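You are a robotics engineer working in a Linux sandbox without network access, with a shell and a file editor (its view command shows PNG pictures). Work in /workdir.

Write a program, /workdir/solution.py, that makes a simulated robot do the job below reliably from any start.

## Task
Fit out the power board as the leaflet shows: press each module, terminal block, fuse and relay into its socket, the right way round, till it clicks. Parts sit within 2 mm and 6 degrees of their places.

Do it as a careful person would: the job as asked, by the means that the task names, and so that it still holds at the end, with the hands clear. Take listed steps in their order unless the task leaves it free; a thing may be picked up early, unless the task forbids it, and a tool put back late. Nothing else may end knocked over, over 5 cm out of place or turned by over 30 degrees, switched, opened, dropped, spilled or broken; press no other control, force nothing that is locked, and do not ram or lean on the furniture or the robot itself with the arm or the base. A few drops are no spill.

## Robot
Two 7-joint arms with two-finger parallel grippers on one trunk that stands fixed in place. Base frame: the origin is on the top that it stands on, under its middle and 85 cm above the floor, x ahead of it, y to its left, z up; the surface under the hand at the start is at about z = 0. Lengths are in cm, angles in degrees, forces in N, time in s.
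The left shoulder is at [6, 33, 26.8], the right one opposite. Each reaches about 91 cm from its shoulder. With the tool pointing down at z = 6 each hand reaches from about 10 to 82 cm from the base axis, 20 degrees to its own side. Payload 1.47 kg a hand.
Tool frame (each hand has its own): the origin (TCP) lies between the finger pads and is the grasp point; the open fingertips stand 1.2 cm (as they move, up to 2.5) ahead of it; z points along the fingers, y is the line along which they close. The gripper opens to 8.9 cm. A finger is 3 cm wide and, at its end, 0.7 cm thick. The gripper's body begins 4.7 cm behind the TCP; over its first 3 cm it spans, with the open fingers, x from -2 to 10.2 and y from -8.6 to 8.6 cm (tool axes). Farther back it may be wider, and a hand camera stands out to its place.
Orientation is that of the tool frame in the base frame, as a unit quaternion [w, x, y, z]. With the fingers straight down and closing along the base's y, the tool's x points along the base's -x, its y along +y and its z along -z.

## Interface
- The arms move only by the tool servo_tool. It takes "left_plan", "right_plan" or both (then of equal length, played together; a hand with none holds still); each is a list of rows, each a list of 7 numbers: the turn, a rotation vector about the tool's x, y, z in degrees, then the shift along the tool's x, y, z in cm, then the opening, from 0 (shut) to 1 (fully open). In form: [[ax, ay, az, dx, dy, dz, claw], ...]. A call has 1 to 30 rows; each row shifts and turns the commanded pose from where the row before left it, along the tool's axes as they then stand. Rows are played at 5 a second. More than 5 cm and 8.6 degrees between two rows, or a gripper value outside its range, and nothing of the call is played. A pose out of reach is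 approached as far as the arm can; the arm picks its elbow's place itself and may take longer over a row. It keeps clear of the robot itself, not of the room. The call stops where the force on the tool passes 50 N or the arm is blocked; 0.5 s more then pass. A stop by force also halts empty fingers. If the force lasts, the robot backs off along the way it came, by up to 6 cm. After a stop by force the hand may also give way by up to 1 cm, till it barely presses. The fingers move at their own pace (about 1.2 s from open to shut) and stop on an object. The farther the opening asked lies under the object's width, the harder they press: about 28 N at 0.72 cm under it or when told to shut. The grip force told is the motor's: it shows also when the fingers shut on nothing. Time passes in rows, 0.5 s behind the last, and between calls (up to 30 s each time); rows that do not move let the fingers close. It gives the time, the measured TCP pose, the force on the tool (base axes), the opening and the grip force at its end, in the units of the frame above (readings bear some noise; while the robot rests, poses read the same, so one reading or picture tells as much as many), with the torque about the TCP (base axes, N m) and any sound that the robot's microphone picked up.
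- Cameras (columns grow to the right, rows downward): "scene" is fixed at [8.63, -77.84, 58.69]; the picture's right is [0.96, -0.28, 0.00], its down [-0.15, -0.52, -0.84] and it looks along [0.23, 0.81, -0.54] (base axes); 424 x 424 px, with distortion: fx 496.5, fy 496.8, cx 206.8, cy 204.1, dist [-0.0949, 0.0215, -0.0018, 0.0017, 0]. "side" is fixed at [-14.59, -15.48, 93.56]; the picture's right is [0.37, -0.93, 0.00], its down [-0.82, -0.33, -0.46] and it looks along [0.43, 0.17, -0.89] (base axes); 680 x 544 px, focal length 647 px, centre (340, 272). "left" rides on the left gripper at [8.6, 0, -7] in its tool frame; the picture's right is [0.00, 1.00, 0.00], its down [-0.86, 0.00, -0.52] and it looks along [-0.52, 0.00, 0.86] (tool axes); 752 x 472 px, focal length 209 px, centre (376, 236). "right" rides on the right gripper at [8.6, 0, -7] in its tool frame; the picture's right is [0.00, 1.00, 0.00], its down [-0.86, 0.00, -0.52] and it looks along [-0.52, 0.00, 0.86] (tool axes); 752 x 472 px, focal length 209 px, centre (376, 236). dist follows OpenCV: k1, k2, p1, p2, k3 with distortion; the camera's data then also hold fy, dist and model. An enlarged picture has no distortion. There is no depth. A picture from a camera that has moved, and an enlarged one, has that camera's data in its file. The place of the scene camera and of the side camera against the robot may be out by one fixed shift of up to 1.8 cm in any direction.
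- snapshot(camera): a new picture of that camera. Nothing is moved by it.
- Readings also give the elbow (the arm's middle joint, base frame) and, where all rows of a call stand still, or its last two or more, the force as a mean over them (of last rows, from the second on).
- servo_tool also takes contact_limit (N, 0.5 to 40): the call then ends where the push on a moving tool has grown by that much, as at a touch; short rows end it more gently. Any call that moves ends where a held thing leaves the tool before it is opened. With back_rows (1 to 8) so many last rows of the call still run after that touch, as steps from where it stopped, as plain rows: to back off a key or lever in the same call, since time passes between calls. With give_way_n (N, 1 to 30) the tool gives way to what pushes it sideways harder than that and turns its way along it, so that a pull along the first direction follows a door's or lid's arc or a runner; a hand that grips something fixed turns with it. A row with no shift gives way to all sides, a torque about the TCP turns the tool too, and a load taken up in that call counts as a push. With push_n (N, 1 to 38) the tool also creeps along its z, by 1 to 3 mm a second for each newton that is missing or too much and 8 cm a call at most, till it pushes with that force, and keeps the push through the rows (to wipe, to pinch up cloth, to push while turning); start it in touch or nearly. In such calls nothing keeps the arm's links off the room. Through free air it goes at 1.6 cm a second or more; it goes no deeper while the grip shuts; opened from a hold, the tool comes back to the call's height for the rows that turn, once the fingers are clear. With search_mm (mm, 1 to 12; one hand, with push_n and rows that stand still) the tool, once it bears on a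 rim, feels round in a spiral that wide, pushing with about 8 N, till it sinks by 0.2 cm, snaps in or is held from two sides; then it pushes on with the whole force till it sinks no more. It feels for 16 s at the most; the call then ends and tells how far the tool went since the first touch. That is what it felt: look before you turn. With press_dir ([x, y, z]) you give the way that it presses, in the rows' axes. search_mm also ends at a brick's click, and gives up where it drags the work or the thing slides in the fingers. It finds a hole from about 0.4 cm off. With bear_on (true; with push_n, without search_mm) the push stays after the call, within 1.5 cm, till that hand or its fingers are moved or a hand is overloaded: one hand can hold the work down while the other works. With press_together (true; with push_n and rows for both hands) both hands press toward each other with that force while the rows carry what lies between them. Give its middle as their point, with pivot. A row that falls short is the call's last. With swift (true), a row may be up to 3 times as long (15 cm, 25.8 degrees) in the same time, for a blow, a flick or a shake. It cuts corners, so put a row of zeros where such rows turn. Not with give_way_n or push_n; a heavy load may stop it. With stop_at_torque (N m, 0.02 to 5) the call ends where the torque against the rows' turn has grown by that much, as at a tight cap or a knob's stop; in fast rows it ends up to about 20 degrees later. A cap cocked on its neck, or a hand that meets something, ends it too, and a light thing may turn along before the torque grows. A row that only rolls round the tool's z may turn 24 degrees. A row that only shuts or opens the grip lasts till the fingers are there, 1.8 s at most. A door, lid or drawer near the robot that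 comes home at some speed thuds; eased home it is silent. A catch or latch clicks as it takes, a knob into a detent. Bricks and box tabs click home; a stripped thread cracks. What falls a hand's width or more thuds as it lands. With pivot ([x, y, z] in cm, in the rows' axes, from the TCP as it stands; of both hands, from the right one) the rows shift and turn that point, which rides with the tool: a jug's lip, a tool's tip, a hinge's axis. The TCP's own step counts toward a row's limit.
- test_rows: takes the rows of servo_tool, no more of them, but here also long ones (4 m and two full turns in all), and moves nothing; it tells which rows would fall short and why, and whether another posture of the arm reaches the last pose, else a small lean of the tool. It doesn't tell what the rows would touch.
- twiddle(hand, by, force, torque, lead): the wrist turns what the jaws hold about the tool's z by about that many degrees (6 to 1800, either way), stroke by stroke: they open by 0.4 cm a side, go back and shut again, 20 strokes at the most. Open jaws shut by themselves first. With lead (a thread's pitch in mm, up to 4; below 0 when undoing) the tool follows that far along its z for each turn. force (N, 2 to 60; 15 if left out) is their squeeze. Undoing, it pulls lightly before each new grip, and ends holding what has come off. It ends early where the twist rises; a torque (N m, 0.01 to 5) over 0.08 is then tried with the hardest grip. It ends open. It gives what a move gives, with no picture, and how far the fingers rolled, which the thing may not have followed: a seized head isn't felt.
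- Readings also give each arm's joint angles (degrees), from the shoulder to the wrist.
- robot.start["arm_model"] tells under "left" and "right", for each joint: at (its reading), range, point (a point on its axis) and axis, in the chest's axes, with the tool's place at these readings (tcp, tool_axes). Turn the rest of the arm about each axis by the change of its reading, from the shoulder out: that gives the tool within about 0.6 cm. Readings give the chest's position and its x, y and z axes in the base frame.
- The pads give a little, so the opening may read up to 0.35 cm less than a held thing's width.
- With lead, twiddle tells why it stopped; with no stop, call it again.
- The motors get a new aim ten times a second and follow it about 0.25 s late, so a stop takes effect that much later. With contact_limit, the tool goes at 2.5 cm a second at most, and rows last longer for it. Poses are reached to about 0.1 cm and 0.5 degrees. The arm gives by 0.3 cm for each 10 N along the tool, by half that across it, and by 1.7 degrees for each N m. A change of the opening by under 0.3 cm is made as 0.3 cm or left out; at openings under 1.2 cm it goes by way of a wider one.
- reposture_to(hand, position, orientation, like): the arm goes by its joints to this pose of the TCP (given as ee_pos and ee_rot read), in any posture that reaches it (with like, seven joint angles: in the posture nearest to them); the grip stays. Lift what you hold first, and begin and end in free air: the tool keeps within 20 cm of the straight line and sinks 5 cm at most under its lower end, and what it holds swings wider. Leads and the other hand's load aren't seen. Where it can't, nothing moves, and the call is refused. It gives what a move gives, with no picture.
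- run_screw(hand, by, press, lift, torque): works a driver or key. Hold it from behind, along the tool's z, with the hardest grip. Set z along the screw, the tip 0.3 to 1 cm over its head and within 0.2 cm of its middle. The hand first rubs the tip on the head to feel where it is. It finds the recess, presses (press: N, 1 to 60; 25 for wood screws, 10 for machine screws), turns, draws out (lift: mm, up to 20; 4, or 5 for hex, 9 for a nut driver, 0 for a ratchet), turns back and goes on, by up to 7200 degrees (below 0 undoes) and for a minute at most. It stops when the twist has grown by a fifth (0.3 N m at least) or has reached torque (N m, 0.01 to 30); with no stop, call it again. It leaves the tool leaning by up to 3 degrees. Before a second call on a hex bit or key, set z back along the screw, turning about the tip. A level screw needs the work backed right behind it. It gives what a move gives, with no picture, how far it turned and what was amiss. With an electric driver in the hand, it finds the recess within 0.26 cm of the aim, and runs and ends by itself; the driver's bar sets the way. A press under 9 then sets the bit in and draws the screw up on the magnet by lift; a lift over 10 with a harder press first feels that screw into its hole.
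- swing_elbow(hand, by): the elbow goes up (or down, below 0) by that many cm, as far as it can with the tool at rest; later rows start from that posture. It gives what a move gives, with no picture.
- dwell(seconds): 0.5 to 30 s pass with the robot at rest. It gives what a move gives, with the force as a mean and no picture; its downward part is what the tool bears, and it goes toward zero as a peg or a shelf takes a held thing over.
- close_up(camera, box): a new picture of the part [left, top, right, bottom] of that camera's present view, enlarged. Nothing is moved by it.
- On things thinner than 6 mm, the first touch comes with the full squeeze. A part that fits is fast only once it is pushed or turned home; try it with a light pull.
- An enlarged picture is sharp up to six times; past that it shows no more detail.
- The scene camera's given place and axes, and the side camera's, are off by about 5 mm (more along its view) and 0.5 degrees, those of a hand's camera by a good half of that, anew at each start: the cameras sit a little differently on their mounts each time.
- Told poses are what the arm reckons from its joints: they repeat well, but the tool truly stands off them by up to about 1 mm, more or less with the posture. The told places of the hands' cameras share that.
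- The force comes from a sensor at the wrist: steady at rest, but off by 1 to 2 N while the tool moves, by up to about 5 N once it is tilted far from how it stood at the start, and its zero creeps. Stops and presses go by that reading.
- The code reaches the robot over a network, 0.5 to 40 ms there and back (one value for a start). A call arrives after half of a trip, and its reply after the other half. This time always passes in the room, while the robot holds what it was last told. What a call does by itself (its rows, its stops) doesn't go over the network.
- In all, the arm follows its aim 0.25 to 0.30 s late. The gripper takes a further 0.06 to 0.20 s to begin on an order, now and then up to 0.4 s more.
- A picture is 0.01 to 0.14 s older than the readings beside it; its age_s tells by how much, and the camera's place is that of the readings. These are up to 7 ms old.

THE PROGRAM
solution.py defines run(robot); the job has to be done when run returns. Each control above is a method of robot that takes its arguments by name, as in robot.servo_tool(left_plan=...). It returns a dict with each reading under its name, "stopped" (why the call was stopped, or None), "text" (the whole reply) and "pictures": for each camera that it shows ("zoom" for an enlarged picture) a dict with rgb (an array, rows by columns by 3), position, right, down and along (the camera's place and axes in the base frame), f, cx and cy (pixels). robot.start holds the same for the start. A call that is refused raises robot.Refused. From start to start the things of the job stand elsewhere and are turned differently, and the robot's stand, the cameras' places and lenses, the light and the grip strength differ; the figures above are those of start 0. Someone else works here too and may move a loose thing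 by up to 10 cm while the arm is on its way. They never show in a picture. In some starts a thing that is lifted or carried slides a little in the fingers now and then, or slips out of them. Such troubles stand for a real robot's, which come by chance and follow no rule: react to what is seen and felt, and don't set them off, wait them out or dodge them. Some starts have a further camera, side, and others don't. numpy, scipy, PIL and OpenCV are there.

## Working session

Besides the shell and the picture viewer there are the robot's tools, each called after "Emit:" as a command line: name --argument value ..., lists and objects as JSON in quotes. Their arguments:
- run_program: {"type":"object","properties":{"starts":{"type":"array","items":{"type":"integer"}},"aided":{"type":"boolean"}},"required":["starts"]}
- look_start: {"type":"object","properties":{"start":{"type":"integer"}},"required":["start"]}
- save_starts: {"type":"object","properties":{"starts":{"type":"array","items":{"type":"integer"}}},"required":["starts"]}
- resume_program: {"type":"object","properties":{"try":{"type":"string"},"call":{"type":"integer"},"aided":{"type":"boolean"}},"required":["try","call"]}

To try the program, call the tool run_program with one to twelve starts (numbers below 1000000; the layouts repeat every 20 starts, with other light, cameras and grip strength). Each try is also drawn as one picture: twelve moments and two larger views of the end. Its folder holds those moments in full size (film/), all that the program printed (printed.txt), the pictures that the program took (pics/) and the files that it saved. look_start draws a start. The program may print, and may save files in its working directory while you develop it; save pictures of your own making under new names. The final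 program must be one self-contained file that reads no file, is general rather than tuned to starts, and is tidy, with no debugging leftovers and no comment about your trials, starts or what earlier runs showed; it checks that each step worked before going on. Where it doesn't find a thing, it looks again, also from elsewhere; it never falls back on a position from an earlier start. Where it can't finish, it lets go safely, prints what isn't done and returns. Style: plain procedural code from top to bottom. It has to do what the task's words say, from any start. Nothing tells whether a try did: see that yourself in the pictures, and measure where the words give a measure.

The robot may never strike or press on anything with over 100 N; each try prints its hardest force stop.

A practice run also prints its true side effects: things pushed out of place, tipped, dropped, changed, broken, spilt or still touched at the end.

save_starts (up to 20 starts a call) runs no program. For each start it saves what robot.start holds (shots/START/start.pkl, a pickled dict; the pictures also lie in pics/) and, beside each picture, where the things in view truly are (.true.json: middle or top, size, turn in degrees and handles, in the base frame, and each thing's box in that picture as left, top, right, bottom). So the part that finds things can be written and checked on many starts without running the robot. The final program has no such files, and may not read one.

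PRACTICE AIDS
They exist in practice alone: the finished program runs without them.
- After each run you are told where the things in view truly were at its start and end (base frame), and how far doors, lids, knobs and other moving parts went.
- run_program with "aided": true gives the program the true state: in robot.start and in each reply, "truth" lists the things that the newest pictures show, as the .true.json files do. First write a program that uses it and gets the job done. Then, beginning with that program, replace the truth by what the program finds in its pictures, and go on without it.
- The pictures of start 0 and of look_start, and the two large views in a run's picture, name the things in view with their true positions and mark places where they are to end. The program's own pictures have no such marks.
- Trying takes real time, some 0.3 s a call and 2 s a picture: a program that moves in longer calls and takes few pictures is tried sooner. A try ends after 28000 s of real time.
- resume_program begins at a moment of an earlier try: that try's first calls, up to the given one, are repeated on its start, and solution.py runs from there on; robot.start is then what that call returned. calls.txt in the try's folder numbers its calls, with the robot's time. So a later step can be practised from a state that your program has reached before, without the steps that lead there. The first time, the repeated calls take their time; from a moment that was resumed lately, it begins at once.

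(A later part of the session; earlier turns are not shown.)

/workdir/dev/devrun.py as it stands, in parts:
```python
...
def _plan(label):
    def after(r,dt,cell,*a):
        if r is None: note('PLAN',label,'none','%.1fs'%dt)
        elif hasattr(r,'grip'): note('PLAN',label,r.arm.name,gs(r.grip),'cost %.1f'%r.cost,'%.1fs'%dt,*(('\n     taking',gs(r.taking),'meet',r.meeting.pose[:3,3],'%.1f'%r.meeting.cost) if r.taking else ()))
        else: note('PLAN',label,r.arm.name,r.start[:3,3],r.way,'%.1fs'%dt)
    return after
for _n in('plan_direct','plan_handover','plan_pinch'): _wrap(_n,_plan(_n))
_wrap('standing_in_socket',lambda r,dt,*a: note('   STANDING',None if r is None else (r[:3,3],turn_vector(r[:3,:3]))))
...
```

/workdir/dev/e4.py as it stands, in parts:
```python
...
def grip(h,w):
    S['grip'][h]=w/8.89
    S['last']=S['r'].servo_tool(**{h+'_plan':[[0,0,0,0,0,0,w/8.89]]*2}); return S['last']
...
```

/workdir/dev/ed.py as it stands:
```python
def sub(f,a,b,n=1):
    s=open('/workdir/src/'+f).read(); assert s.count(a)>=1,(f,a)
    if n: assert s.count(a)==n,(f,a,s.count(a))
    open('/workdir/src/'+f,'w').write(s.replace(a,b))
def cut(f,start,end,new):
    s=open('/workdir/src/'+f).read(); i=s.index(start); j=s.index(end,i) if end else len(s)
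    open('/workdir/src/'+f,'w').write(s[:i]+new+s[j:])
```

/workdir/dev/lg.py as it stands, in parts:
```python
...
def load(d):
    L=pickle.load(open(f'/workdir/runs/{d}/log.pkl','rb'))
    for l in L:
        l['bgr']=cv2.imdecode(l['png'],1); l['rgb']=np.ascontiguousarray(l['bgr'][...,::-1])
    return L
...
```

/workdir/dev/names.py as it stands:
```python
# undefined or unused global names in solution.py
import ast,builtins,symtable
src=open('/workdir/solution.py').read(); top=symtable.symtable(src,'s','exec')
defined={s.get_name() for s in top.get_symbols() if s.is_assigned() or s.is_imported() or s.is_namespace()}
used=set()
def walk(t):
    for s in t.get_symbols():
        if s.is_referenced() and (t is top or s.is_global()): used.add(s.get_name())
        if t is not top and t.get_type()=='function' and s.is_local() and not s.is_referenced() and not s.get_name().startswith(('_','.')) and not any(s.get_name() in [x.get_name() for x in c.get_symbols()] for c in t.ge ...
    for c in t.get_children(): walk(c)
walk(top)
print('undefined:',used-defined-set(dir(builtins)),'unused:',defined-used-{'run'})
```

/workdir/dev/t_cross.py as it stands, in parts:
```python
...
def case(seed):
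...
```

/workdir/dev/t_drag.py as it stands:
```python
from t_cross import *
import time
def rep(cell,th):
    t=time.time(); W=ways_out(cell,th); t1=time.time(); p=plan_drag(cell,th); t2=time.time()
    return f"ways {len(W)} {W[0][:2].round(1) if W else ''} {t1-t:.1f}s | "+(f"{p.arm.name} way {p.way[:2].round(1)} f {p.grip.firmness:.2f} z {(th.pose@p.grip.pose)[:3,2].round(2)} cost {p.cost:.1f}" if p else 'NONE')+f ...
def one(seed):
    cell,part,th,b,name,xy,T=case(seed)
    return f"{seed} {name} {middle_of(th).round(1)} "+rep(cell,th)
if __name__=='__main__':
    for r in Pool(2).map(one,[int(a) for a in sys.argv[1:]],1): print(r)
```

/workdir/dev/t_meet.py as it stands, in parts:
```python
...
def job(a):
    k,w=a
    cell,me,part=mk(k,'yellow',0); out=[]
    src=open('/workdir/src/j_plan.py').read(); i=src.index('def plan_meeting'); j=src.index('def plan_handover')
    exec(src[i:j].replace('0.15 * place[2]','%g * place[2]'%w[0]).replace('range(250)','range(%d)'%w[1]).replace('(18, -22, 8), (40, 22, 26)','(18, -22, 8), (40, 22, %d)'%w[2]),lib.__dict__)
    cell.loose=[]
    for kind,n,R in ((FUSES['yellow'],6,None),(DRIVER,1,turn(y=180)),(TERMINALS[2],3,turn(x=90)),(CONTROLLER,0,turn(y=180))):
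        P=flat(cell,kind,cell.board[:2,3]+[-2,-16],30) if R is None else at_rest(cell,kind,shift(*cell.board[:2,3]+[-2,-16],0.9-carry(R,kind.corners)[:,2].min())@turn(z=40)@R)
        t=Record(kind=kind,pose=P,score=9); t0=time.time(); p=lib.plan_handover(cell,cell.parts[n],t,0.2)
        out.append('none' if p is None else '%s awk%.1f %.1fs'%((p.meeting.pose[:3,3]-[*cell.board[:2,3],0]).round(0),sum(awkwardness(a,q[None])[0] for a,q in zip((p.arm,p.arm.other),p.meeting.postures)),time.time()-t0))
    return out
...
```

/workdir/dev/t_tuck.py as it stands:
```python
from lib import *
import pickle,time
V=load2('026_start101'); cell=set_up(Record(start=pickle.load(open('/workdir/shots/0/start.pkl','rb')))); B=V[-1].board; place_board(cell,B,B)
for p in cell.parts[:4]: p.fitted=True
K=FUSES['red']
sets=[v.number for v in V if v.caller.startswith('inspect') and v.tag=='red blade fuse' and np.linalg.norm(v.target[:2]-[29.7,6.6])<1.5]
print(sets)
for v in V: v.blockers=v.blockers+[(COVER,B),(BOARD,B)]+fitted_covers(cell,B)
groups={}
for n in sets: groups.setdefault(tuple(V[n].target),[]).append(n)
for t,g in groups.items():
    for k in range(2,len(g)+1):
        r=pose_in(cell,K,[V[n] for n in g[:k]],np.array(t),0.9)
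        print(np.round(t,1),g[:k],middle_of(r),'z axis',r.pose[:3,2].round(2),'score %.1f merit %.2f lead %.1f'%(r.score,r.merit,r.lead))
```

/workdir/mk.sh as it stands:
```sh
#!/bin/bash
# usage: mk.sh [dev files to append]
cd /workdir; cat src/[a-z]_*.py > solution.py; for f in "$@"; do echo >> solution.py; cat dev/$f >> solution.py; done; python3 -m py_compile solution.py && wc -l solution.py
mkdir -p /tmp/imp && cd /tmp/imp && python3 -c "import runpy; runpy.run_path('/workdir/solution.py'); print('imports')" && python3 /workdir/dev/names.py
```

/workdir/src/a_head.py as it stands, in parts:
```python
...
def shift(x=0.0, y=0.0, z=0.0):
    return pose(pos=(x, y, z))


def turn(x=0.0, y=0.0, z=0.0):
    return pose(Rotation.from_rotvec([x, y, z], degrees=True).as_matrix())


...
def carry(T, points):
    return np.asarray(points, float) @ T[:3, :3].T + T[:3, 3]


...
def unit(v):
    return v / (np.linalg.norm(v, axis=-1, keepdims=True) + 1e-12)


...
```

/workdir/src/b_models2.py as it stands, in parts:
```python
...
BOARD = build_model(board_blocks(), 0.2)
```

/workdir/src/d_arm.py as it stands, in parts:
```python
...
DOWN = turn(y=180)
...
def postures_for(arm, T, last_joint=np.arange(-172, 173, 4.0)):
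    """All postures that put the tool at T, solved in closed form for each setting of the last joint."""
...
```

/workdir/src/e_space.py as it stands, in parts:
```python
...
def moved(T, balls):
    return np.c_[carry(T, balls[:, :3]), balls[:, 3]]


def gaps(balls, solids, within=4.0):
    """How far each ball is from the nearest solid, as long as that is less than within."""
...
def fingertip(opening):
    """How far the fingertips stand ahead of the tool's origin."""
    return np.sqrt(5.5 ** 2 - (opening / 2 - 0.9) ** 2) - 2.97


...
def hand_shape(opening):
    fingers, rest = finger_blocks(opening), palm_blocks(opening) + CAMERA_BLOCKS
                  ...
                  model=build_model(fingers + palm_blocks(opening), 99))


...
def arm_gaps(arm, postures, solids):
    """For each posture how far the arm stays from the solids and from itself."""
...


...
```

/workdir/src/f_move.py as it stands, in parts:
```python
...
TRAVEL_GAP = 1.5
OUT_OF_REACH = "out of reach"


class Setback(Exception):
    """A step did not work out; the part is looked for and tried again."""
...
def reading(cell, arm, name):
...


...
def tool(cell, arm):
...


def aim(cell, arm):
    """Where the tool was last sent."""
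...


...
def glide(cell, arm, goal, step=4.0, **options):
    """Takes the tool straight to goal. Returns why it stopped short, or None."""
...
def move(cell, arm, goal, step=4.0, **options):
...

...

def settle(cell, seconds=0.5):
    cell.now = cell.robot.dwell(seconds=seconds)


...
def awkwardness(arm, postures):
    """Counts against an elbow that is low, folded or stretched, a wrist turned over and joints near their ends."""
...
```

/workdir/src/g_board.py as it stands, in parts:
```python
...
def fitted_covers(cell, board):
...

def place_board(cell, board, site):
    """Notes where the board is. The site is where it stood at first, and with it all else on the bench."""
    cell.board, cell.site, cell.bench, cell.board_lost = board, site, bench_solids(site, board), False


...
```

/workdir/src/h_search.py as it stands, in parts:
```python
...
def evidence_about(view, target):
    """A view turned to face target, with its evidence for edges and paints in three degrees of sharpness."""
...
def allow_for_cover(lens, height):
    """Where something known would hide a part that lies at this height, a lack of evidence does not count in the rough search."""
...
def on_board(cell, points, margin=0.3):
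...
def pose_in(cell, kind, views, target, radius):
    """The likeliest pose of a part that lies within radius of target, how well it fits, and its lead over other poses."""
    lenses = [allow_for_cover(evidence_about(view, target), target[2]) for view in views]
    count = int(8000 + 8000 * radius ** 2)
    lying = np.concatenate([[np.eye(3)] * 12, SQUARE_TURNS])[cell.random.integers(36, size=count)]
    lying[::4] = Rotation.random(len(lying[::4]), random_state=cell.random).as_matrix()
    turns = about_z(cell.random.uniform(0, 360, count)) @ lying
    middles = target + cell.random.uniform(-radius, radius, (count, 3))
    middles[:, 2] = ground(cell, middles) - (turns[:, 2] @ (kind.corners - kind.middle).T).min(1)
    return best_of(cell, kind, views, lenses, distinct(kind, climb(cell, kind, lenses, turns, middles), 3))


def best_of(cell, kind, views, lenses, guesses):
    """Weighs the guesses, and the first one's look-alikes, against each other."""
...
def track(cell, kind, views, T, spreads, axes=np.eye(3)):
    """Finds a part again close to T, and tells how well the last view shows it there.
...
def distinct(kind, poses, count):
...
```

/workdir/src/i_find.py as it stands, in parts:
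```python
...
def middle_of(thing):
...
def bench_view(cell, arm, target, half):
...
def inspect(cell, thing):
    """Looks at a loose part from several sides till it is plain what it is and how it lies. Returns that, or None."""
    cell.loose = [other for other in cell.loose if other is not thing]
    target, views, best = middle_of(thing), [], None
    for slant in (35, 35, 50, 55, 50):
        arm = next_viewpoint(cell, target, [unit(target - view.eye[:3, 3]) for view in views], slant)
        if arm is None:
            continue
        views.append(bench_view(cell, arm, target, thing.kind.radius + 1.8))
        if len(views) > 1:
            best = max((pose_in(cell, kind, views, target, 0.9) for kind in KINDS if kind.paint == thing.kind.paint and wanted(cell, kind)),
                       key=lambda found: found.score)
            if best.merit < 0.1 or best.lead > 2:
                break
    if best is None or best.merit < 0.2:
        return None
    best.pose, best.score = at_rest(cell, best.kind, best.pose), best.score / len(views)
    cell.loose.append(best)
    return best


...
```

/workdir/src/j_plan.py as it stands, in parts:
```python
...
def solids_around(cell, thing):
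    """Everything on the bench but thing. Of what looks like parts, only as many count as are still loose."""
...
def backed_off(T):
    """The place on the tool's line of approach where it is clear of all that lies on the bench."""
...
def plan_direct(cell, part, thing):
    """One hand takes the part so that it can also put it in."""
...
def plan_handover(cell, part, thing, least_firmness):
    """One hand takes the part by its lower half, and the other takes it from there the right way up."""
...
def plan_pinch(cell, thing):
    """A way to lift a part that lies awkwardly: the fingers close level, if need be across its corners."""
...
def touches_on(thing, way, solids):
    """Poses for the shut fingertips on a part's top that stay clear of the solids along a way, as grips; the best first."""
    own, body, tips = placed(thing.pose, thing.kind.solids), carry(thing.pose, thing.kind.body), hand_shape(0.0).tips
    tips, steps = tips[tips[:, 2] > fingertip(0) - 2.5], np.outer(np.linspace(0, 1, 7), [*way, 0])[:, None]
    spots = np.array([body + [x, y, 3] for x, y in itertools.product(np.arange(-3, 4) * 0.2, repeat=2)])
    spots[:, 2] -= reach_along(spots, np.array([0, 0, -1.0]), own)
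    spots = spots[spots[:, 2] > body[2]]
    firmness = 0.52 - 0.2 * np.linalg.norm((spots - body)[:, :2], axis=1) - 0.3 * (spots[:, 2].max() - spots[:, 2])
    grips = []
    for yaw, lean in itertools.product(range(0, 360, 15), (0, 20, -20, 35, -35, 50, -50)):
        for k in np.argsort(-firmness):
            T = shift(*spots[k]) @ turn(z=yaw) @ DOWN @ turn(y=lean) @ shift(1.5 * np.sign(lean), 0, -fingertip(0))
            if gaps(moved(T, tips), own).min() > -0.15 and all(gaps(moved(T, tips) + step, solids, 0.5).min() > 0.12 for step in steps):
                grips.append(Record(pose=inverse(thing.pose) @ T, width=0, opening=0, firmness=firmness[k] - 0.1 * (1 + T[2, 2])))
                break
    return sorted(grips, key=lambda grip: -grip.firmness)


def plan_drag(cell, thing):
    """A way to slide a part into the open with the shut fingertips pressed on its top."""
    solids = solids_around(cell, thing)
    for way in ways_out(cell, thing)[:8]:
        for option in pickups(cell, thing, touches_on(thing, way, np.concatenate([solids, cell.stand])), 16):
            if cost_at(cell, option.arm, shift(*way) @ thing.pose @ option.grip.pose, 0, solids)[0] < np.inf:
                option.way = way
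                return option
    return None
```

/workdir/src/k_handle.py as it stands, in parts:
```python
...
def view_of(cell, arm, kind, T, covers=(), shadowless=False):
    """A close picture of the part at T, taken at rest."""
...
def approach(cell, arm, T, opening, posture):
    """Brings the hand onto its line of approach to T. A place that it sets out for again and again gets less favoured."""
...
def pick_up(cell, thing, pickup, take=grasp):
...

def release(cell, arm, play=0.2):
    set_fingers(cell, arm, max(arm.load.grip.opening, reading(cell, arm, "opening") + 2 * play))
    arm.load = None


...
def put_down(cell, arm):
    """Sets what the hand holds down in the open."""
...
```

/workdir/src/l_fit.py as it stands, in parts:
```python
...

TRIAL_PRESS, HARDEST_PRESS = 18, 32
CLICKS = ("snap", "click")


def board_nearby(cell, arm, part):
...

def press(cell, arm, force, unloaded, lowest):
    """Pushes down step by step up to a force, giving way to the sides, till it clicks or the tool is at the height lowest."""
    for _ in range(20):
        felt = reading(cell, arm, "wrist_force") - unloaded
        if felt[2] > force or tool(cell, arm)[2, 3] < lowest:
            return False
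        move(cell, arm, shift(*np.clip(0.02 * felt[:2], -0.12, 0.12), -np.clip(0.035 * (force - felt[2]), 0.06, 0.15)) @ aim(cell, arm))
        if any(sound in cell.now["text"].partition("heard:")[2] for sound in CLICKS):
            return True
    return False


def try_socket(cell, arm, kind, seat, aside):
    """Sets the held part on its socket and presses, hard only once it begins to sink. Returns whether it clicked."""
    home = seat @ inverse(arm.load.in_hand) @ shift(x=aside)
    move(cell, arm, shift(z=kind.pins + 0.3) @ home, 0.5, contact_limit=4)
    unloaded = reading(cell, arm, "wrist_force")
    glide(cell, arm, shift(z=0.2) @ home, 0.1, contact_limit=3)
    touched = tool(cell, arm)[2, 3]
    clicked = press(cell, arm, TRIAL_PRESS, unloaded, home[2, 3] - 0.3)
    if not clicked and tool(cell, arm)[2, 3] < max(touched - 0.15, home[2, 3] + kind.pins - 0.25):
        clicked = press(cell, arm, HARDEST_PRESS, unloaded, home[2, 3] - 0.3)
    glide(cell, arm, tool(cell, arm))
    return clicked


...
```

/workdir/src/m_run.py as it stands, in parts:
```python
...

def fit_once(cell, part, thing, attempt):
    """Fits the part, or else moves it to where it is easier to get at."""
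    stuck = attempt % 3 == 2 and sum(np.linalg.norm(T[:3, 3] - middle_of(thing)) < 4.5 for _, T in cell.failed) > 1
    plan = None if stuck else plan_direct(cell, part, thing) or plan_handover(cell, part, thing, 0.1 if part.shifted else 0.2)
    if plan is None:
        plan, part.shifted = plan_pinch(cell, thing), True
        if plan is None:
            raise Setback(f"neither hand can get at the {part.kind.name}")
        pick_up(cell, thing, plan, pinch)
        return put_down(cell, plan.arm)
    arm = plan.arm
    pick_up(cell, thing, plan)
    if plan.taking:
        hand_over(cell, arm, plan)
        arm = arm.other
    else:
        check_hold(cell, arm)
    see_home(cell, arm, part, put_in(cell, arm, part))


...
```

```bash
cd /workdir/dev; cat > t_drag3.py <<'EOF'
from t_cross import *
for seed in map(int,sys.argv[1:]):
    cell,part,th,b,name,xy,T=case(seed); solids=solids_around(cell,th); m=middle_of(th); top=carry(th.pose,th.kind.corners)[:,2].max()
    sh=np.array([6,33*np.sign(m[1])]); out=unit(m[:2]-sh); print(seed,name,b,m,'r %.1f'%np.linalg.norm(m[:2]-sh))
    shape=hand_shape(0.0)
    for off in (0,0.4):
      for lean in (35,50,58,65):
        best=None
        for arm in cell.arms:
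            limits=np.concatenate([solids, cell.stand, arm.other.at_rest])
            for yaw in range(0,360,10):
                for s in (1,-1):
                    T=shift(*m[:2]+off*out,top)@turn(z=yaw)@DOWN@turn(y=s*lean)@shift(1.5*s,0,-fingertip(0))
                    P=postures_for(arm,T); P=P[awkwardness(arm,P)<9]
                    if not len(P) or not len(postures_for(arm,backed_off(T))): continue
                    room = min(gaps(moved(T @ shift(z=-back), shape.body), limits).min() for back in (0, 4, 8))
                    b1,b2=gaps(moved(T, shape.tips), cell.berth).min(), gaps(moved(T, shape.body), cell.berth).min() - 0.4
                    v=min(room-0.4,b1+.15,b2+.15)
                    if best is None or v>best[0]: best=(round(v,2),arm.name,yaw,s,round(room,2),round(b1,2),round(b2,2),round(arm_gaps(arm,P,limits).max(),1))
        print('   off',off,'lean',lean,best)
EOF
export OMP_NUM_THREADS=1 OPENBLAS_NUM_THREADS=1; python3 t_drag3.py 99 100 175 192 | sed 's/np.float64//g'
```

```text
99 yellow blade fuse [22.8  2. ] [13.993 28.263  0.215] r 9.3
   off 0 lean 35 ((-0.56), 'right', 140, -1, (2.32), (-0.71), (-0.02), (3.4))
   off 0 lean 50 ((-0.24), 'left', 270, 1, (1.67), (-0.3), (-0.39), (2.3))
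   off 0 lean 58 ((-0.04), 'left', 20, 1, (1.23), (-0.19), (-0.05), (2.7))
   off 0 lean 65 ((0.04), 'left', 260, 1, (0.72), (-0.11), (0.14), (-1.4))
   off 0.4 lean 35 ((-0.24), 'right', 140, -1, (2.18), (-0.39), (0.38), (3.4))
   off 0.4 lean 50 ((0.13), 'right', 270, 1, (1.46), (0.05), (-0.02), (3.4))
   off 0.4 lean 58 ((0.31), 'left', 20, 1, (1.37), (0.16), (0.34), (3.1))
   off 0.4 lean 65 ((0.32), 'right', 260, 1, (0.72), (0.25), (0.49), (-1.3))
100 small terminal block [22.8 -3. ] [ 12.444 -27.061   0.568] r 8.8
   off 0 lean 35 ((-1.11), 'left', 200, -1, (1.88), (-1.26), (-1.1), (3.4))
   off 0 lean 50 ((-0.67), 'right', 0, 1, (2.74), (-0.82), (-0.67), (2.0))
   off 0 lean 58 ((-0.56), 'right', 110, 1, (1.07), (-0.71), (-0.42), (0.2))
   off 0 lean 65 ((-0.44), 'left', 110, 1, (0.35), (-0.59), (0.03), (-2.3))
   off 0.4 lean 35 ((-0.76), 'right', 200, -1, (2.94), (-0.91), (-0.7), (1.8))
   off 0.4 lean 50 ((-0.33), 'left', 0, 1, (1.54), (-0.48), (-0.27), (3.4))
   off 0.4 lean 58 ((-0.2), 'right', 110, 1, (0.8), (-0.35), (-0.07), (-0.0))
   off 0.4 lean 65 ((-0.09), 'right', 350, 1, (1.34), (-0.24), (0.23), (2.8))
175 yellow blade fuse [22.8 -3. ] [13.398 27.422  0.215] r 9.3
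   off 0 lean 35 ((-0.49), 'right', 140, -1, (2.32), (-0.64), (0.07), (3.4))
   off 0 lean 50 ((-0.2), 'left', 270, 1, (2.52), (-0.35), (0.01), (2.4))
   off 0 lean 58 ((0.03), 'left', 260, 1, (1.29), (-0.12), (0.15), (-0.3))
   off 0 lean 65 ((0.12), 'left', 250, 1, (1.15), (-0.03), (0.1), (-1.9))
   off 0.4 lean 35 ((-0.17), 'left', 140, -1, (2.32), (-0.32), (0.47), (2.4))
   off 0.4 lean 50 ((0.16), 'right', 270, 1, (1.86), (0.01), (0.37), (3.4))
   off 0.4 lean 58 ((0.4), 'right', 260, 1, (1.05), (0.25), (0.5), (-0.3))
   off 0.4 lean 65 ((0.48), 'left', 250, 1, (1.08), (0.33), (0.4), (-2.2))
192 yellow blade fuse [22.8 -3. ] [15.364 30.797  0.215] r 9.6
   off 0 lean 35 ((-0.53), 'left', 170, -1, (-0.03), (-0.68), (0.04), (2.3))
   off 0 lean 50 ((-0.2), 'right', 290, 1, (1.72), (-0.22), (-0.35), (3.4))
   off 0 lean 58 ((-0.01), 'right', 290, 1, (1.09), (-0.16), (0.2), (3.4))
   off 0 lean 65 ((-0.03), 'right', 300, 1, (0.68), (-0.18), (1.16), (3.4))
   off 0.4 lean 35 ((-0.21), 'right', 140, -1, (0.79), (-0.36), (-0.08), (3.4))
   off 0.4 lean 50 ((0.17), 'left', 290, 1, (2.62), (0.13), (0.02), (3.0))
   off 0.4 lean 58 ((0.35), 'left', 290, 1, (1.09), (0.2), (0.56), (3.3))
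   off 0.4 lean 65 ((0.32), 'right', 300, 1, (0.72), (0.18), (1.52), (3.4))
```

```bash
cd /workdir; python3 - <<'EOF'
exec(open('/workdir/dev/ed.py').read())
sub('j_plan.py',"""    tips, steps = tips[tips[:, 2] > fingertip(0) - 2.5], np.outer(np.linspace(0, 1, 7), [*way, 0])[:, None]
""","""    steps = np.outer(np.linspace(0, 1, 7), [*way, 0])
""")
sub('j_plan.py',"if gaps(moved(T, tips), own).min() > -0.15 and all(gaps(moved(T, tips) + step, solids, 0.5).min() > 0.12 for step in steps):","if all(gaps(moved(T, tips) + step, solids, 0.5).min() > 0.12 for step in steps) and gaps(moved(T, tips), own).min() > -0.15:")
sub('j_plan.py',"np.concatenate([solids, cell.stand])), 16):","np.concatenate([solids, cell.stand, cell.berth])), 16):")
EOF
export OMP_NUM_THREADS=1 OPENBLAS_NUM_THREADS=1; cd dev; time python3 t_drag.py 99 100 175 178 192 257 1 2 3 4
```

```text
99 yellow blade fuse [14.  28.3  0.2] ways 16 [5.8 1.6] 0.1s | right way [5.8 1.6] f 0.31 z [ 0.    0.77 -0.64] cost -3.5 1.9s
100 small terminal block [ 12.4 -27.1   0.6] ways 13 [-1.6  5.8] 0.1s | NONE 12.1s
175 yellow blade fuse [13.4 27.4  0.2] ways 30 [6. 0.] 0.2s | right way [6. 0.] f 0.31 z [-0.54  0.54 -0.64] cost -5.1 2.0s
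178 small terminal block [ 12.2 -26.7   0.8] ways 14 [-1.6  5.8] 0.1s | NONE 10.0s
192 yellow blade fuse [15.4 30.8  0.2] ways 24 [ 5.2 -3. ] 0.2s | right way [ 5.2 -3. ] f 0.38 z [-0.38  0.66 -0.64] cost -7.0 1.6s
257 yellow blade fuse [16.4 28.5  0.2] ways 18 [5.2 3. ] 0.1s | right way [5.2 3. ] f 0.49 z [-0.3   0.17 -0.94] cost -12.7 0.7s
1 yellow blade fuse [ 6.7 19.6  0.2] ways 21 [-1.  -1.7] 0.3s | right way [-1.  -1.7] f 0.49 z [-0.09  0.33 -0.94] cost -13.1 0.8s
2 red blade fuse [25.9 18.1  1.1] ways 23 [4. 0.] 0.2s | right way [4. 0.] f 0.49 z [-0.  0. -1.] cost -14.1 0.4s
3 plug-in relay [27.1  0.   2.7] ways 17 [-2.   3.5] 0.2s | right way [-2.   3.5] f 0.52 z [ 0.  0. -1.] cost -14.6 0.5s
4 driver module [ 30.8 -34.9   0.8] ways 0  0.3s | NONE 0.2s
real	0m16.716s
user	0m32.236s
sys	0m0.236s
```

```bash
cd /workdir; python3 - <<'EOF'
exec(open('/workdir/dev/ed.py').read())
sub('k_handle.py','''def release(cell, arm, play=0.2):''','''def drag(cell, thing, plan):
    """Presses the shut fingertips lightly on a part and slides it along the bench, as far as it goes easily."""
    arm, kind = plan.arm, thing.kind
    approach(cell, arm, thing.pose @ plan.grip.pose, 0, plan.posture)
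    T, merit = track(cell, kind, [view_of(cell, arm, kind, thing.pose, board_covers(cell))], thing.pose, [(0.2, 0.2, 0.02, 0, 0, 0)])
    if merit < 0.1:
        raise Setback(f"the {kind.name} is no longer where it was")
    start = T @ plan.grip.pose
    if not glide(cell, arm, shift(z=0.3) @ start @ shift(z=-0.4), 1.5, contact_limit=4):
        unloaded, steps = reading(cell, arm, "wrist_force"), round(np.linalg.norm(plan.way) / 0.5)
        glide(cell, arm, shift(z=-0.5) @ start, 0.08, contact_limit=2)
        for _ in range(steps):
            press(cell, arm, LIGHT_PRESS, unloaded, start[2, 3] - 1.2)
            caught = np.linalg.norm((reading(cell, arm, "wrist_force") - unloaded)[:2]) > LIGHT_PRESS + 1
            if caught or glide(cell, arm, shift(*plan.way / steps) @ aim(cell, arm), 0.25, contact_limit=4) not in (None, OUT_OF_REACH):
                break
        thing.pose = shift(*(tool(cell, arm) - start)[:2, 3]) @ T
    move(cell, arm, backed_off(shift(z=0.5) @ tool(cell, arm)), 1.5, contact_limit=10)


def release(cell, arm, play=0.2):''')
# press moves in front of its first use
s=open('/workdir/src/l_fit.py').read()
i=s.index('def press(cell'); j=s.index('def try_socket')
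press=s[i:j]; s=s[:i]+s[j:]
s=s.replace('''TRIAL_PRESS, HARDEST_PRESS = 18, 32
CLICKS = ("snap", "click")

''','')
open('/workdir/src/l_fit.py','w').write(s)
sub('f_move.py','''def settle(cell, seconds=0.5):''',press+'''def settle(cell, seconds=0.5):''')
sub('f_move.py','''OUT_OF_REACH = "out of reach"
''','''OUT_OF_REACH = "out of reach"
LIGHT_PRESS, TRIAL_PRESS, HARDEST_PRESS = 4, 18, 32
CLICKS = ("snap", "click")
''')
sub('g_board.py','''def place_board(''','''def board_covers(cell):
    """The board and all that is fitted to it, as things that can hide a part."""
    return [(BOARD, cell.board)] + fitted_covers(cell, cell.board)


def place_board(''')
sub('i_find.py','''        views.append(bench_view(cell, arm, target, thing.kind.radius + 1.8))
''','''        views.append(bench_view(cell, arm, target, thing.kind.radius + 1.8))
        views[-1].blockers += board_covers(cell)
''')
sub('h_search.py','''    lenses = [allow_for_cover(evidence_about(view, target), target[2]) for view in views]
''','')
sub('h_search.py','''    return best_of(cell, kind, views, lenses, distinct(kind, climb''','''    lenses = [allow_for_cover(evidence_about(view, target), middles[:, 2].min()) for view in views]
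    return best_of(cell, kind, views, lenses, distinct(kind, climb''')
cut('m_run.py','def fit_once(cell','    arm = plan.arm\n','''def bring_out(cell, thing, tucked):
    """Moves a part that lies awkwardly into the open, by lifting or by sliding it. What is tucked under the board is slid."""
    sliding, lifting = plan_drag(cell, thing), plan_pinch(cell, thing)
    if sliding and (tucked or not lifting or sliding.cost < lifting.cost):
        drag(cell, thing, sliding)
    elif lifting:
        pick_up(cell, thing, lifting, pinch)
        put_down(cell, lifting.arm)
    else:
        raise Setback(f"neither hand can get at the {thing.kind.name}")


def fit_once(cell, part, thing, attempt):
    """Fits the part, or else moves it to where it is easier to get at."""
    corners = carry(thing.pose, thing.kind.corners)
    tucked = (on_board(cell, corners, 0) & (corners[:, 2] < cell.board[2, 3] - 0.4)).any()
    stuck = attempt % 3 == 2 and sum(np.linalg.norm(T[:3, 3] - middle_of(thing)) < 4.5 for _, T in cell.failed) > 1
    plan = None if stuck or tucked else plan_direct(cell, part, thing) or plan_handover(cell, part, thing, 0.1 if part.shifted else 0.2)
    if plan is None:
        part.shifted = True
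        return bring_out(cell, thing, tucked)
''')
EOF
sed -i "s/for _n in('plan_direct','plan_handover','plan_pinch')/for _n in('plan_direct','plan_handover','plan_pinch','plan_drag')/; s/'cost %.1f'%r.cost,'%.1fs'%dt,/'cost %.1f'%r.cost,getattr(r,'way',''),'%.1fs'%dt,/" dev/devrun.py
export OMP_NUM_THREADS=1 OPENBLAS_NUM_THREADS=1; cd dev; python3 t_tuck.py; grep -nE "SETBACK|PLAN|=====" ../runs/026_start101/dev.txt | sed -n '8,30p' | cut -c1-200
```

```text
[86, 87, 88, 89, 90, 115, 116, 117, 118, 191, 192, 193, 194, 197, 198, 199, 200, 223, 224, 225, 226]
[29.6  6.7  1.7] [86, 87] [29.622  6.148  1.658] z axis [-0.13  0.97 -0.22] score 5.1 merit 0.24 lead 0.3
[29.6  6.7  1.7] [86, 87, 88] [29.654  6.173  1.534] z axis [-0.04  0.99  0.16] score 5.5 merit 0.16 lead 2.3
[29.6  6.7  1.7] [86, 87, 88, 89] [29.662  6.148  1.642] z axis [-0.05  1.   -0.08] score 10.7 merit 0.28 lead 6.0
[29.6  6.7  1.7] [86, 87, 88, 89, 90] [29.647  6.127  1.547] z axis [-0.05  1.    0.06] score 10.0 merit 0.24 lead 6.5
[29.6  6.7  1.7] [115, 116] [29.714  6.148  1.735] z axis [-0.14  0.94 -0.31] score 5.1 merit 0.26 lead 1.1
[29.6  6.7  1.7] [115, 116, 117] [29.653  6.104  1.582] z axis [-0.06  1.   -0.02] score 7.6 merit 0.28 lead 1.9
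[29.6  6.7  1.7] [115, 116, 117, 118] [29.648  6.143  1.53 ] z axis [-0.05  1.    0.03] score 10.6 merit 0.29 lead 2.2
[29.6  6.8  1.6] [191, 192] [29.637  6.165  1.542] z axis [-0.04  1.    0.01] score 6.0 merit 0.28 lead 2.4
[29.6  6.8  1.6] [191, 192, 193] [29.628  6.174  1.485] z axis [-0.05  0.98  0.18] score 7.7 merit 0.26 lead 3.3
[29.6  6.8  1.6] [191, 192, 193, 194] [29.628  6.174  1.603] z axis [-0.05  1.   -0.03] score 10.8 merit 0.30 lead 5.8
[29.5  6.6  1.9] [197, 198] [29.652  6.072  1.514] z axis [-0.06  0.99  0.08] score 4.6 merit 0.24 lead 0.2
[29.5  6.6  1.9] [197, 198, 199] [29.57   5.956  1.376] z axis [-0.06  0.99  0.1 ] score 3.1 merit 0.09 lead 0.3
[29.5  6.6  1.9] [197, 198, 199, 200] [29.59   5.976  1.411] z axis [-0.05  1.    0.03] score 6.6 merit 0.17 lead 3.4
[29.   6.8  2.3] [223, 224] [29.484  6.613  2.024] z axis [ 0.24  0.32 -0.92] score 4.6 merit 0.24 lead 1.1
[29.   6.8  2.3] [223, 224, 225] [29.559  6.11   1.359] z axis [0.07 0.96 0.26] score 2.9 merit 0.08 lead 1.5
[29.   6.8  2.3] [223, 224, 225, 226] [29.672  6.13   1.571] z axis [-0.05  1.    0.06] score 8.0 merit 0.23 lead 6.3
151:PLAN plan_direct left ax0 w1.50/2.7 f0.96 tip [ 0.    0.   -0.42] z [ 0.  0. -1.] cost -27.9 0.8s
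182:===== RESULT large terminal block True
183:===== small terminal block t 234.8 call 198
189:PLAN plan_direct none 0.4s
190:PLAN plan_handover none 0.9s
191:PLAN plan_pinch left ax0 w1.50/2.0 f0.71 tip [-0.   -0.35 -0.39] z [-0.   -0.99 -0.14] cost -19.4 1.4s
217:PLAN plan_direct none 0.3s
218:PLAN plan_handover left ax0 w1.50/2.7 f0.58 tip [ 0.   -0.48 -1.03] z [ 0.   -1.    0.05] cost -26.6 3.1s 
231:SETBACK pick_up<fit_once<fit the left hand did not get where it was sent: stopped in row 3 (left hand): the held thing left the tool; the commanded pose is now the measured one
244:PLAN plan_pinch left ax2 w2.02/3.2 f0.81 tip [-0.   -0.57  0.21] z [-0. -1. -0.] cost -22.1 0.9s
272:PLAN plan_direct none 0.3s
273:PLAN plan_handover left ax0 w1.50/2.7 f0.58 tip [ 0.   -0.48 -1.03] z [ 0.   -1.    0.05] cost -27.4 3.2s 
326:===== RESULT small terminal block True
327:===== red blade fuse t 467.6 call 355
331:PLAN plan_direct none 0.6s
332:PLAN plan_handover none 0.9s
333:PLAN plan_pinch right ax2 w1.90/3.1 f0.59 tip [0.21 0.55 0.29] z [ 1.    0.   -0.05] cost -16.1 6.3s
347:SETBACK swing<travel<visit the right arm was stopped on its way: stopped (right hand): the held thing left the tool; the commanded pose is now the measured one
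550:===== RESULT red blade fuse False
551:===== blue blade fuse t 781.4 call 535
565:PLAN plan_direct right ax0 w0.50/1.7 f0.93 tip [0.   0.   0.09] z [ 0.  0. -1.] cost -26.7 0.9s
603:===== RESULT blue blade fuse True
604:===== yellow blade fuse t 850.5 call 586
```

```bash
cd /workdir; python3 - <<'EOF'
exec(open('/workdir/dev/ed.py').read())
sub('i_find.py',"if best.merit < 0.1 or best.lead > 2:","if best.merit < 0.1 or best.merit > 0.2 and best.lead > 2:")
EOF
sed -n '345,350p' runs/026_start101/dev.txt | cut -c1-220; ls runs/026_start101 runs/026_start101/pics | head -20; sed -n '368,376p' runs/026_start101/calls.txt | cut -c1-200; grep -nE "SETBACK|PLAN|===== [a-z]" runs/026_start102/dev.txt | cut -c1-190 | sed -n '14,60p'
```

```text
   route right 2 0.0s
#375 t500.9 swing<travel<visit r  [29.79  7.02 12.58] q [  69    7   -8  126   -5   47 -100] stopped (right hand): the held thing left the tool; the commanded pose is now the measured one 
SETBACK swing<travel<visit the right arm was stopped on its way: stopped (right hand): the held thing left the tool; the commanded pose is now the measured one
   route right 2 0.0s
#377 t505.1 swing<travel<park r  [ 23.9  -28.26  27.38] q [ 40 -62  -8 153 -16  92 -25]  
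#378 t506.5 swing<travel<park r  [ 27.4  -58.04  30.41] q [  8 -41 -41 129 -26  86  -2]  
runs/026_start101:
calls.txt
dev.txt
film
film.png
log.pkl
pics
printed.txt
solution.py

runs/026_start101/pics:
000_left.json
000_left.png
000_right.json
000_right.png
000_scene.json
000_scene.png
000_side.json
000_side.png
006_zoom.json
368 490.7 s close_up
369 491.7 s servo_tool
370 492.9 s servo_tool
371 495.0 s servo_tool
372 496.7 s servo_tool
373 497.9 s servo_tool
374 499.0 s servo_tool
375 500.9 s reposture_to
376 502.9 s dwell
305:PLAN plan_pinch right ax2 w2.36/3.6 f0.49 tip [-0.23  0.67  0.57] z [-1.    0.   -0.05] cost -12.0 1.6s
321:SETBACK slide_over<pinch<pick_up the fingers met something on their way to the blue blade fuse
341:PLAN plan_direct none 0.6s
342:PLAN plan_handover none 0.4s
343:PLAN plan_pinch right ax2 w1.90/2.4 f0.40 tip [-0.21  1.3   0.29] z [-1.    0.   -0.05] cost -9.5 1.7s
363:SETBACK pick_up<fit_once<fit the blue blade fuse did not come up: stopped in row 2 (right hand): the held thing left the tool; the commanded pose is now the measured one
384:PLAN plan_pinch left ax2 w2.53/3.7 f0.41 tip [-0.32  0.83  1.07] z [-1.    0.01 -0.05] cost -9.6 1.8s
398:SETBACK pick_up<fit_once<fit the blue blade fuse did not come up: stopped in row 3 (left hand): the held thing left the tool; the commanded pose is now the measured one
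410:PLAN plan_direct none 0.6s
411:PLAN plan_handover none 0.4s
412:PLAN plan_pinch left ax2 w2.35/3.6 f0.45 tip [-0.23  0.95  0.68] z [-1.   -0.   -0.02] cost -10.8 1.4s
428:SETBACK pinch<pick_up<fit_once the blue blade fuse did not stay between the fingers
442:PLAN plan_direct none 0.6s
443:PLAN plan_handover none 0.5s
444:PLAN plan_pinch right ax2 w2.36/3.6 f0.48 tip [-0.23  0.86  0.64] z [-1.   -0.   -0.05] cost -6.3 1.8s
462:SETBACK slide_over<pinch<pick_up the fingers met something on their way to the blue blade fuse
484:PLAN plan_pinch right ax2 w2.16/3.4 f0.31 tip [-0.19 -1.06  0.51] z [ 0.97 -0.25 -0.  ] cost -6.4 1.5s
504:SETBACK pick_up<fit_once<fit the blue blade fuse did not come up: stopped in row 3 (right hand): the held thing left the tool; the commanded pose is now the measured one
522:PLAN plan_direct none 0.6s
523:PLAN plan_handover none 0.4s
524:PLAN plan_pinch left ax2 w2.16/3.4 f0.43 tip [-0.2  1.2  0.1] z [-1.    0.   -0.05] cost -4.3 1.4s
540:SETBACK pinch<pick_up<fit_once the blue blade fuse did not stay between the fingers
553:PLAN plan_direct none 0.6s
554:PLAN plan_handover none 0.4s
555:PLAN plan_pinch left ax2 w2.16/3.4 f0.31 tip [-0.19 -1.06  0.51] z [ 0.97 -0.25 -0.  ] cost -5.1 1.3s
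570:SETBACK pinch<pick_up<fit_once the blue blade fuse did not stay between the fingers
583:PLAN plan_pinch left ax2 w2.36/3.6 f0.45 tip [-0.24  1.05  0.71] z [-1.   -0.   -0.05] cost -4.9 1.3s
599:SETBACK pinch<pick_up<fit_once the blue blade fuse did not stay between the fingers
612:PLAN plan_direct none 0.5s
613:PLAN plan_handover none 0.4s
614:PLAN plan_pinch right ax2 w1.90/3.1 f0.40 tip [-0.21 -1.04  0.31] z [ 0.96 -0.28 -0.05] cost -5.0 1.0s
646:PLAN plan_direct none 0.6s
647:PLAN plan_handover left ax1 w1.86/3.1 f0.28 tip [-0.15  0.   -1.04] z [-1.    0.   -0.05] cost -14.4 2.8s 
707:===== yellow blade fuse t 976.6 call 705
711:PLAN plan_direct none 0.8s
712:PLAN plan_handover none 0.4s
713:PLAN plan_pinch right ax1 w1.90/3.1 f0.62 tip [-0.23  0.    0.61] z [-1.    0.   -0.05] cost -18.1 1.0s
737:PLAN plan_direct none 0.8s
738:PLAN plan_handover right ax1 w1.86/3.1 f0.28 tip [-0.15  0.   -1.04] z [-1.    0.   -0.05] cost -18.0 2.9s 
758:SETBACK swing<travel<visit the right arm was stopped on its way: stopped (right hand): the held thing left the tool; the commanded pose is now the measured one
777:PLAN plan_direct none 0.8s
778:PLAN plan_handover right ax1 w1.86/3.1 f0.28 tip [ 0.15  0.   -1.04] z [ 1.    0.   -0.05] cost -14.9 2.8s 
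841:===== plug-in relay t 1169.4 call 838
845:PLAN plan_direct left ax1 w2.78/4.0 f0.98 tip [0.   0.   0.33] z [ 0.  0. -1.] cost -27.8 0.6s
886:===== plug-in relay t 1221.0 call 887
893:PLAN plan_direct right ax0 w2.78/4.0 f0.98 tip [0.   0.   0.33] z [ 0.  0. -1.] cost -24.3 0.8s
```

```bash
cd /workdir; sed -n '296,308p' runs/026_start102/dev.txt | cut -c1-170; cat > dev/x_resume.py <<'EOF'
# dev only: resume in the middle of a job; sockets that already hold a part are taken from the truth
class Started:
    def __init__(s,real):
        s.real=real; s.Refused=real.Refused; first=pickle.load(open('/workdir/shots/0/start.pkl','rb'))
        pics={c:real.snapshot(camera=c)['pictures'][c] for c in('left','right')}; r=real.dwell(seconds=1.0)
        s.start={**r,'pictures':pics,'arm_model':first['arm_model'],'chest position':first['chest position']}
    def __getattr__(s,n): return getattr(s.real,n)
_survey=survey
def survey(cell):
    for p in cell.parts[:DONE]: p.fitted=True
    _survey(cell)
_run2=run
def run(robot):
    _run2(Started(robot))
EOF
echo "DONE=4" > dev/x_done.py; ./mk.sh devlog.py devrun.py x_done.py x_resume.py | grep -v "unused local"
```

```text
#316 t376.5 open_and_leave<put_in<fit_once l {'contact_limit': 10} [27.19 -6.02  8.66] F [-0.1  0.   0.1] w 1.68 g 0.1  
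#317 t377.5 see_home<fit_once<fit l  [27.13 -6.05 13.15] F [-0.1  0.   0.2] w 1.68 g 0.1  
===== RESULT red blade fuse True
===== blue blade fuse t 377.5 call 317
#318 t378.8 swing<travel<visit l  [27.41 -2.66  9.7 ] q [ 16  42  63 107 136 -59   8]  
#321 t382.1 swing<travel<visit l  [15.84  1.03 11.23] q [ 26  12  60 130 153 -42  76]  
   pose_in blue blade fuse [69, 70] [17.57  0.24  0.33] tilt 88 score 11.1 merit 0.35 lead 3.0
PLAN plan_direct none 0.5s
PLAN plan_handover none 0.4s
PLAN plan_pinch right ax2 w2.36/3.6 f0.49 tip [-0.23  0.67  0.57] z [-1.    0.   -0.05] cost -12.0 1.6s
   route left 2 0.1s
#324 t388.6 swing<travel<park l  [45.09 10.98 37.04] q [  8 -39  19 149  81  23  54]  
#325 t390.9 swing<travel<park l  [21.85 31.49 26.16] q [-12 -91 -21 168  10  90  32]  
2243 solution.py
imports
undefined: set() unused: {'terminal_blocks', 'inner', 'edge_colour', 'fuse_blocks'}
```

Emit:
resume_program --try "026_start101" --call 376 --aided true

```text
start 101: the program ran to its end; ended at 512 s after 7 calls; force stops 0; side effects: none; picture: runs/028_start101/film.png
truly, at the start (base frame, cm): plug-in relay middle [29.6, 14.4, 2.7], turned -161.0 degrees; plug-in relay middle [32.7, 9.5, 2.7], turned -103.0 degrees; red blade fuse middle [25.4, 17.1, 1.1], turned -14.0 degrees; blue blade fuse middle [23.0, 10.6, 2.2], turned -90.0 degrees; yellow blade fuse middle [25.0, 28.3, 0.2], turned 28.0 degrees; small terminal block middle [16.9, -26.1, 0.6], turned 30.0 degrees; large terminal block middle [24.9, -15.8, 1.9], turned -17.0 degrees; driver module middle [34.4, -23.1, 1.9], turned 19.0 degrees; controller module middle [28.0, -19.2, 1.6], turned -87.0 degrees; power board leaflet middle [48.1, -0.7, 13.3], turned -90.0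 degrees; fifth-lowest-row seventh-from-left drawer middle [66.9, -14.9, 26.2], slid to 0.0 (shut 0.0, open 11.8); fifth-lowest-row sixth-from-left drawer middle [66.9, -9.0, 26.2], slid to 0.0 (shut 0.0, open 11.8); fourth-lowest-row seventh-from-left drawer middle [66.9, -14.9, 21.7], slid to 0.0 (shut 0.0, open 11.8); breadboard middle [65.0, -17.9, 34.5], turned -96.0 degrees; nuts drawer middle [66.9, -14.9, 30.7], slid to 0.0 (shut 0.0, open 11.8); fourth-lowest-row sixth-from-left drawer middle [66.9, -9.0, 21.7], slid to 0.0 (shut 0.0, open 11.8)
truly, at the end (base frame, cm): plug-in relay middle [29.6, 14.4, 2.7], turned -161.0 degrees; plug-in relay middle [32.7, 9.5, 2.7], turned -103.0 degrees; red blade fuse middle [29.6, 6.1, 1.5], turned 3.0 degrees; blue blade fuse middle [23.0, 10.6, 2.2], turned -90.0 degrees; yellow blade fuse middle [25.0, 28.3, 0.2], turned 28.0 degrees; small terminal block middle [23.4, 2.5, 3.2], turned -90.0 degrees; large terminal block middle [23.4, -4.3, 3.2], turned -90.0 degrees; driver module middle [31.0, -6.1, 3.3], turned -90.0 degrees; controller module middle [29.2, -10.3, 3.0], turned -90.0 degrees; alcohol dispenser dish middle [25.0, 75.0, 10.0], slid to -0.0 (shut 0.0, open 0.7); servo horn middle [29.9, 42.8, 7.1], turned to -0.0 degrees (shut -92.0, open 92.0); power board leaflet middle [48.1, -0.7, 13.3], turned -90.0 degrees; practice board middle [27.0, 54.0, 0.8], turned -86.0 degrees; power board middle [27.8, -3.1, 2.1], turned -90.0 degrees; three-way terminal block middle [32.8, 56.5, 0.7], turned -62.0 degrees; servo angle dial middle [24.1, 43.8, 3.9], turned to -0.0 degrees (shut -90.0, open 90.0)
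truly, parts that move: fifth-lowest-row seventh-from-left drawer slides from 0 (shut) to 118 (open) mm: 0 at the start, 0 to 0 on the way, 0 at the end; fifth-lowest-row sixth-from-left drawer slides from 0 (shut) to 118 (open) mm: 0 at the start, 0 to 0 on the way, 0 at the end; fourth-lowest-row seventh-from-left drawer slides from 0 (shut) to 118 (open) mm: 0 at the start, 0 to 0 on the way, 0 at the end; nuts drawer slides from 0 (shut) to 118 (open) mm: 0 at the start, 0 to 0 on the way, 0 at the end; fourth-lowest-row sixth-from-left drawer slides from 0 (shut) to 118 (open) mm: 0 at the start, 0 to 0 on the way, 0 at the end; bolts drawer slides from 0 (shut) to 118 (open) mm: 0 at the start, 0 to 0 on the way, 0 at the end; proto drawer slides from 0 (shut) to 118 (open) mm: 0 at the start, 0 to 0 on the way, 0 at the end; fifth-lowest-row far-right drawer slides from 0 (shut) to 118 (open) mm: 4 at the start, 4 to 4 on the way, 4 at the end
[fixed_solids(cell), cell.stand, solids_of([block(150, 150, (-9, LOOSE_PARTS_HEIGHT), None)])]
              ~~~~~~~~~~~~^^^^^^
  File "solution.py", line 662, in fixed_solids
    return np.concatenate([cell.bench] + [placed(cell.board @ part.seat, part.kind.solids) for part in cell.parts if part.fitted])
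                                                 ~~~~~~~~~~~^~~~~~~~~~~
ValueError: matmul: Input operand 0 does not have enough dimensions (has 0, gufunc core with signature (n?,k),(k,m?)->(n?,m?) requires 1)

Setback while looking over the bench: matmul: Input operand 0 does not have enough dimensions (has 0, gufunc core with signature (n?,k),(k,m?)->(n?,m?) requires 1)
~~~~~~~~~~^^^^^^^^^^^
  File "solution.py", line 667, in surroundings
    solids = [fixed_solids(cell), cell.stand, solids_of([block(150, 150, (-9, LOOSE_PARTS_HEIGHT), None)])]
              ~~~~~~~~~~~~^^^^^^
  File "solution.py", line 662, in fixed_solids
    return np.concatenate([cell.bench] + [placed(cell.board @ part.seat, part.kind.solids) for part in cell.parts if part.fitted])
                                                 ~~~~~~~~~~~^~~~~~~~~~~
ValueError: matmul: Input operand 0 does not have enough dimensions (has 0, gufunc core with signature (n?,k),(k,m?)->(n?,m?) requires 1)

 try: _run(robot)
         ~~~~^^^^^^^
  File "solution.py", line 2136, in run
    park(cell, arm)
    ~~~~^^^^^^^^^^^
  File "solution.py", line 807, in park
    if not parked(cell, arm) and not any(travel(cell, arm, REST, surroundings(cell, arm)) for _ in range(3)):
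                                     ~~~^^^^^^^^^^^^^^^^^^^^^^^^^^^^^^^^^^^^^^^^^^^^^^^^^^^^^^^^^^^^^^^^^^^^
  File "solution.py", line 807, in <genexpr>
    if not parked(cell, arm) and not any(travel(cell, arm, REST, surroundings(cell, arm)) for _ in range(3)):
                                                                 ~~~~~~~~~~~~^^^^^^^^^^^
  File "solution.py", line 667, in surroundings
    solids = [fixed_solids(cell), cell.stand, solids_of([block(150, 150, (-9, LOOSE_PARTS_HEIGHT), None)])]
              ~~~~~~~~~~~~^^^^^^
  File "solution.py", line 662, in fixed_solids
    return np.concatenate([cell.bench] + [placed(cell.board @ part.seat, part.kind.solids) for part in cell.parts if part.fitted])
                                                 ~~~~~~~~~~~^~~~~~~~~~~
ValueError: matmul: Input operand 0 does not have enough dimensions (has 0, gufunc core with signature (n?,k),(k,m?)->(n?,m?) requires 1)

t 512.0 calls 4
```

```bash
cd /workdir; python3 - <<'EOF'
s=open('dev/x_resume.py').read()
s=s.replace('''_survey=survey
def survey(cell):
    for p in cell.parts[:DONE]: p.fitted=True
    _survey(cell)
''','''_calibrate=calibrate
def calibrate(cell):
    for p in cell.parts[:DONE]: p.fitted=True
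    _calibrate(cell)
''')
open('dev/x_resume.py','w').write(s)
EOF
./mk.sh devlog.py devrun.py x_done.py x_resume.py | grep -v "unused local"
```

```text
2243 solution.py
imports
undefined: set() unused: {'inner', 'fuse_blocks', 'terminal_blocks', 'edge_colour'}
```

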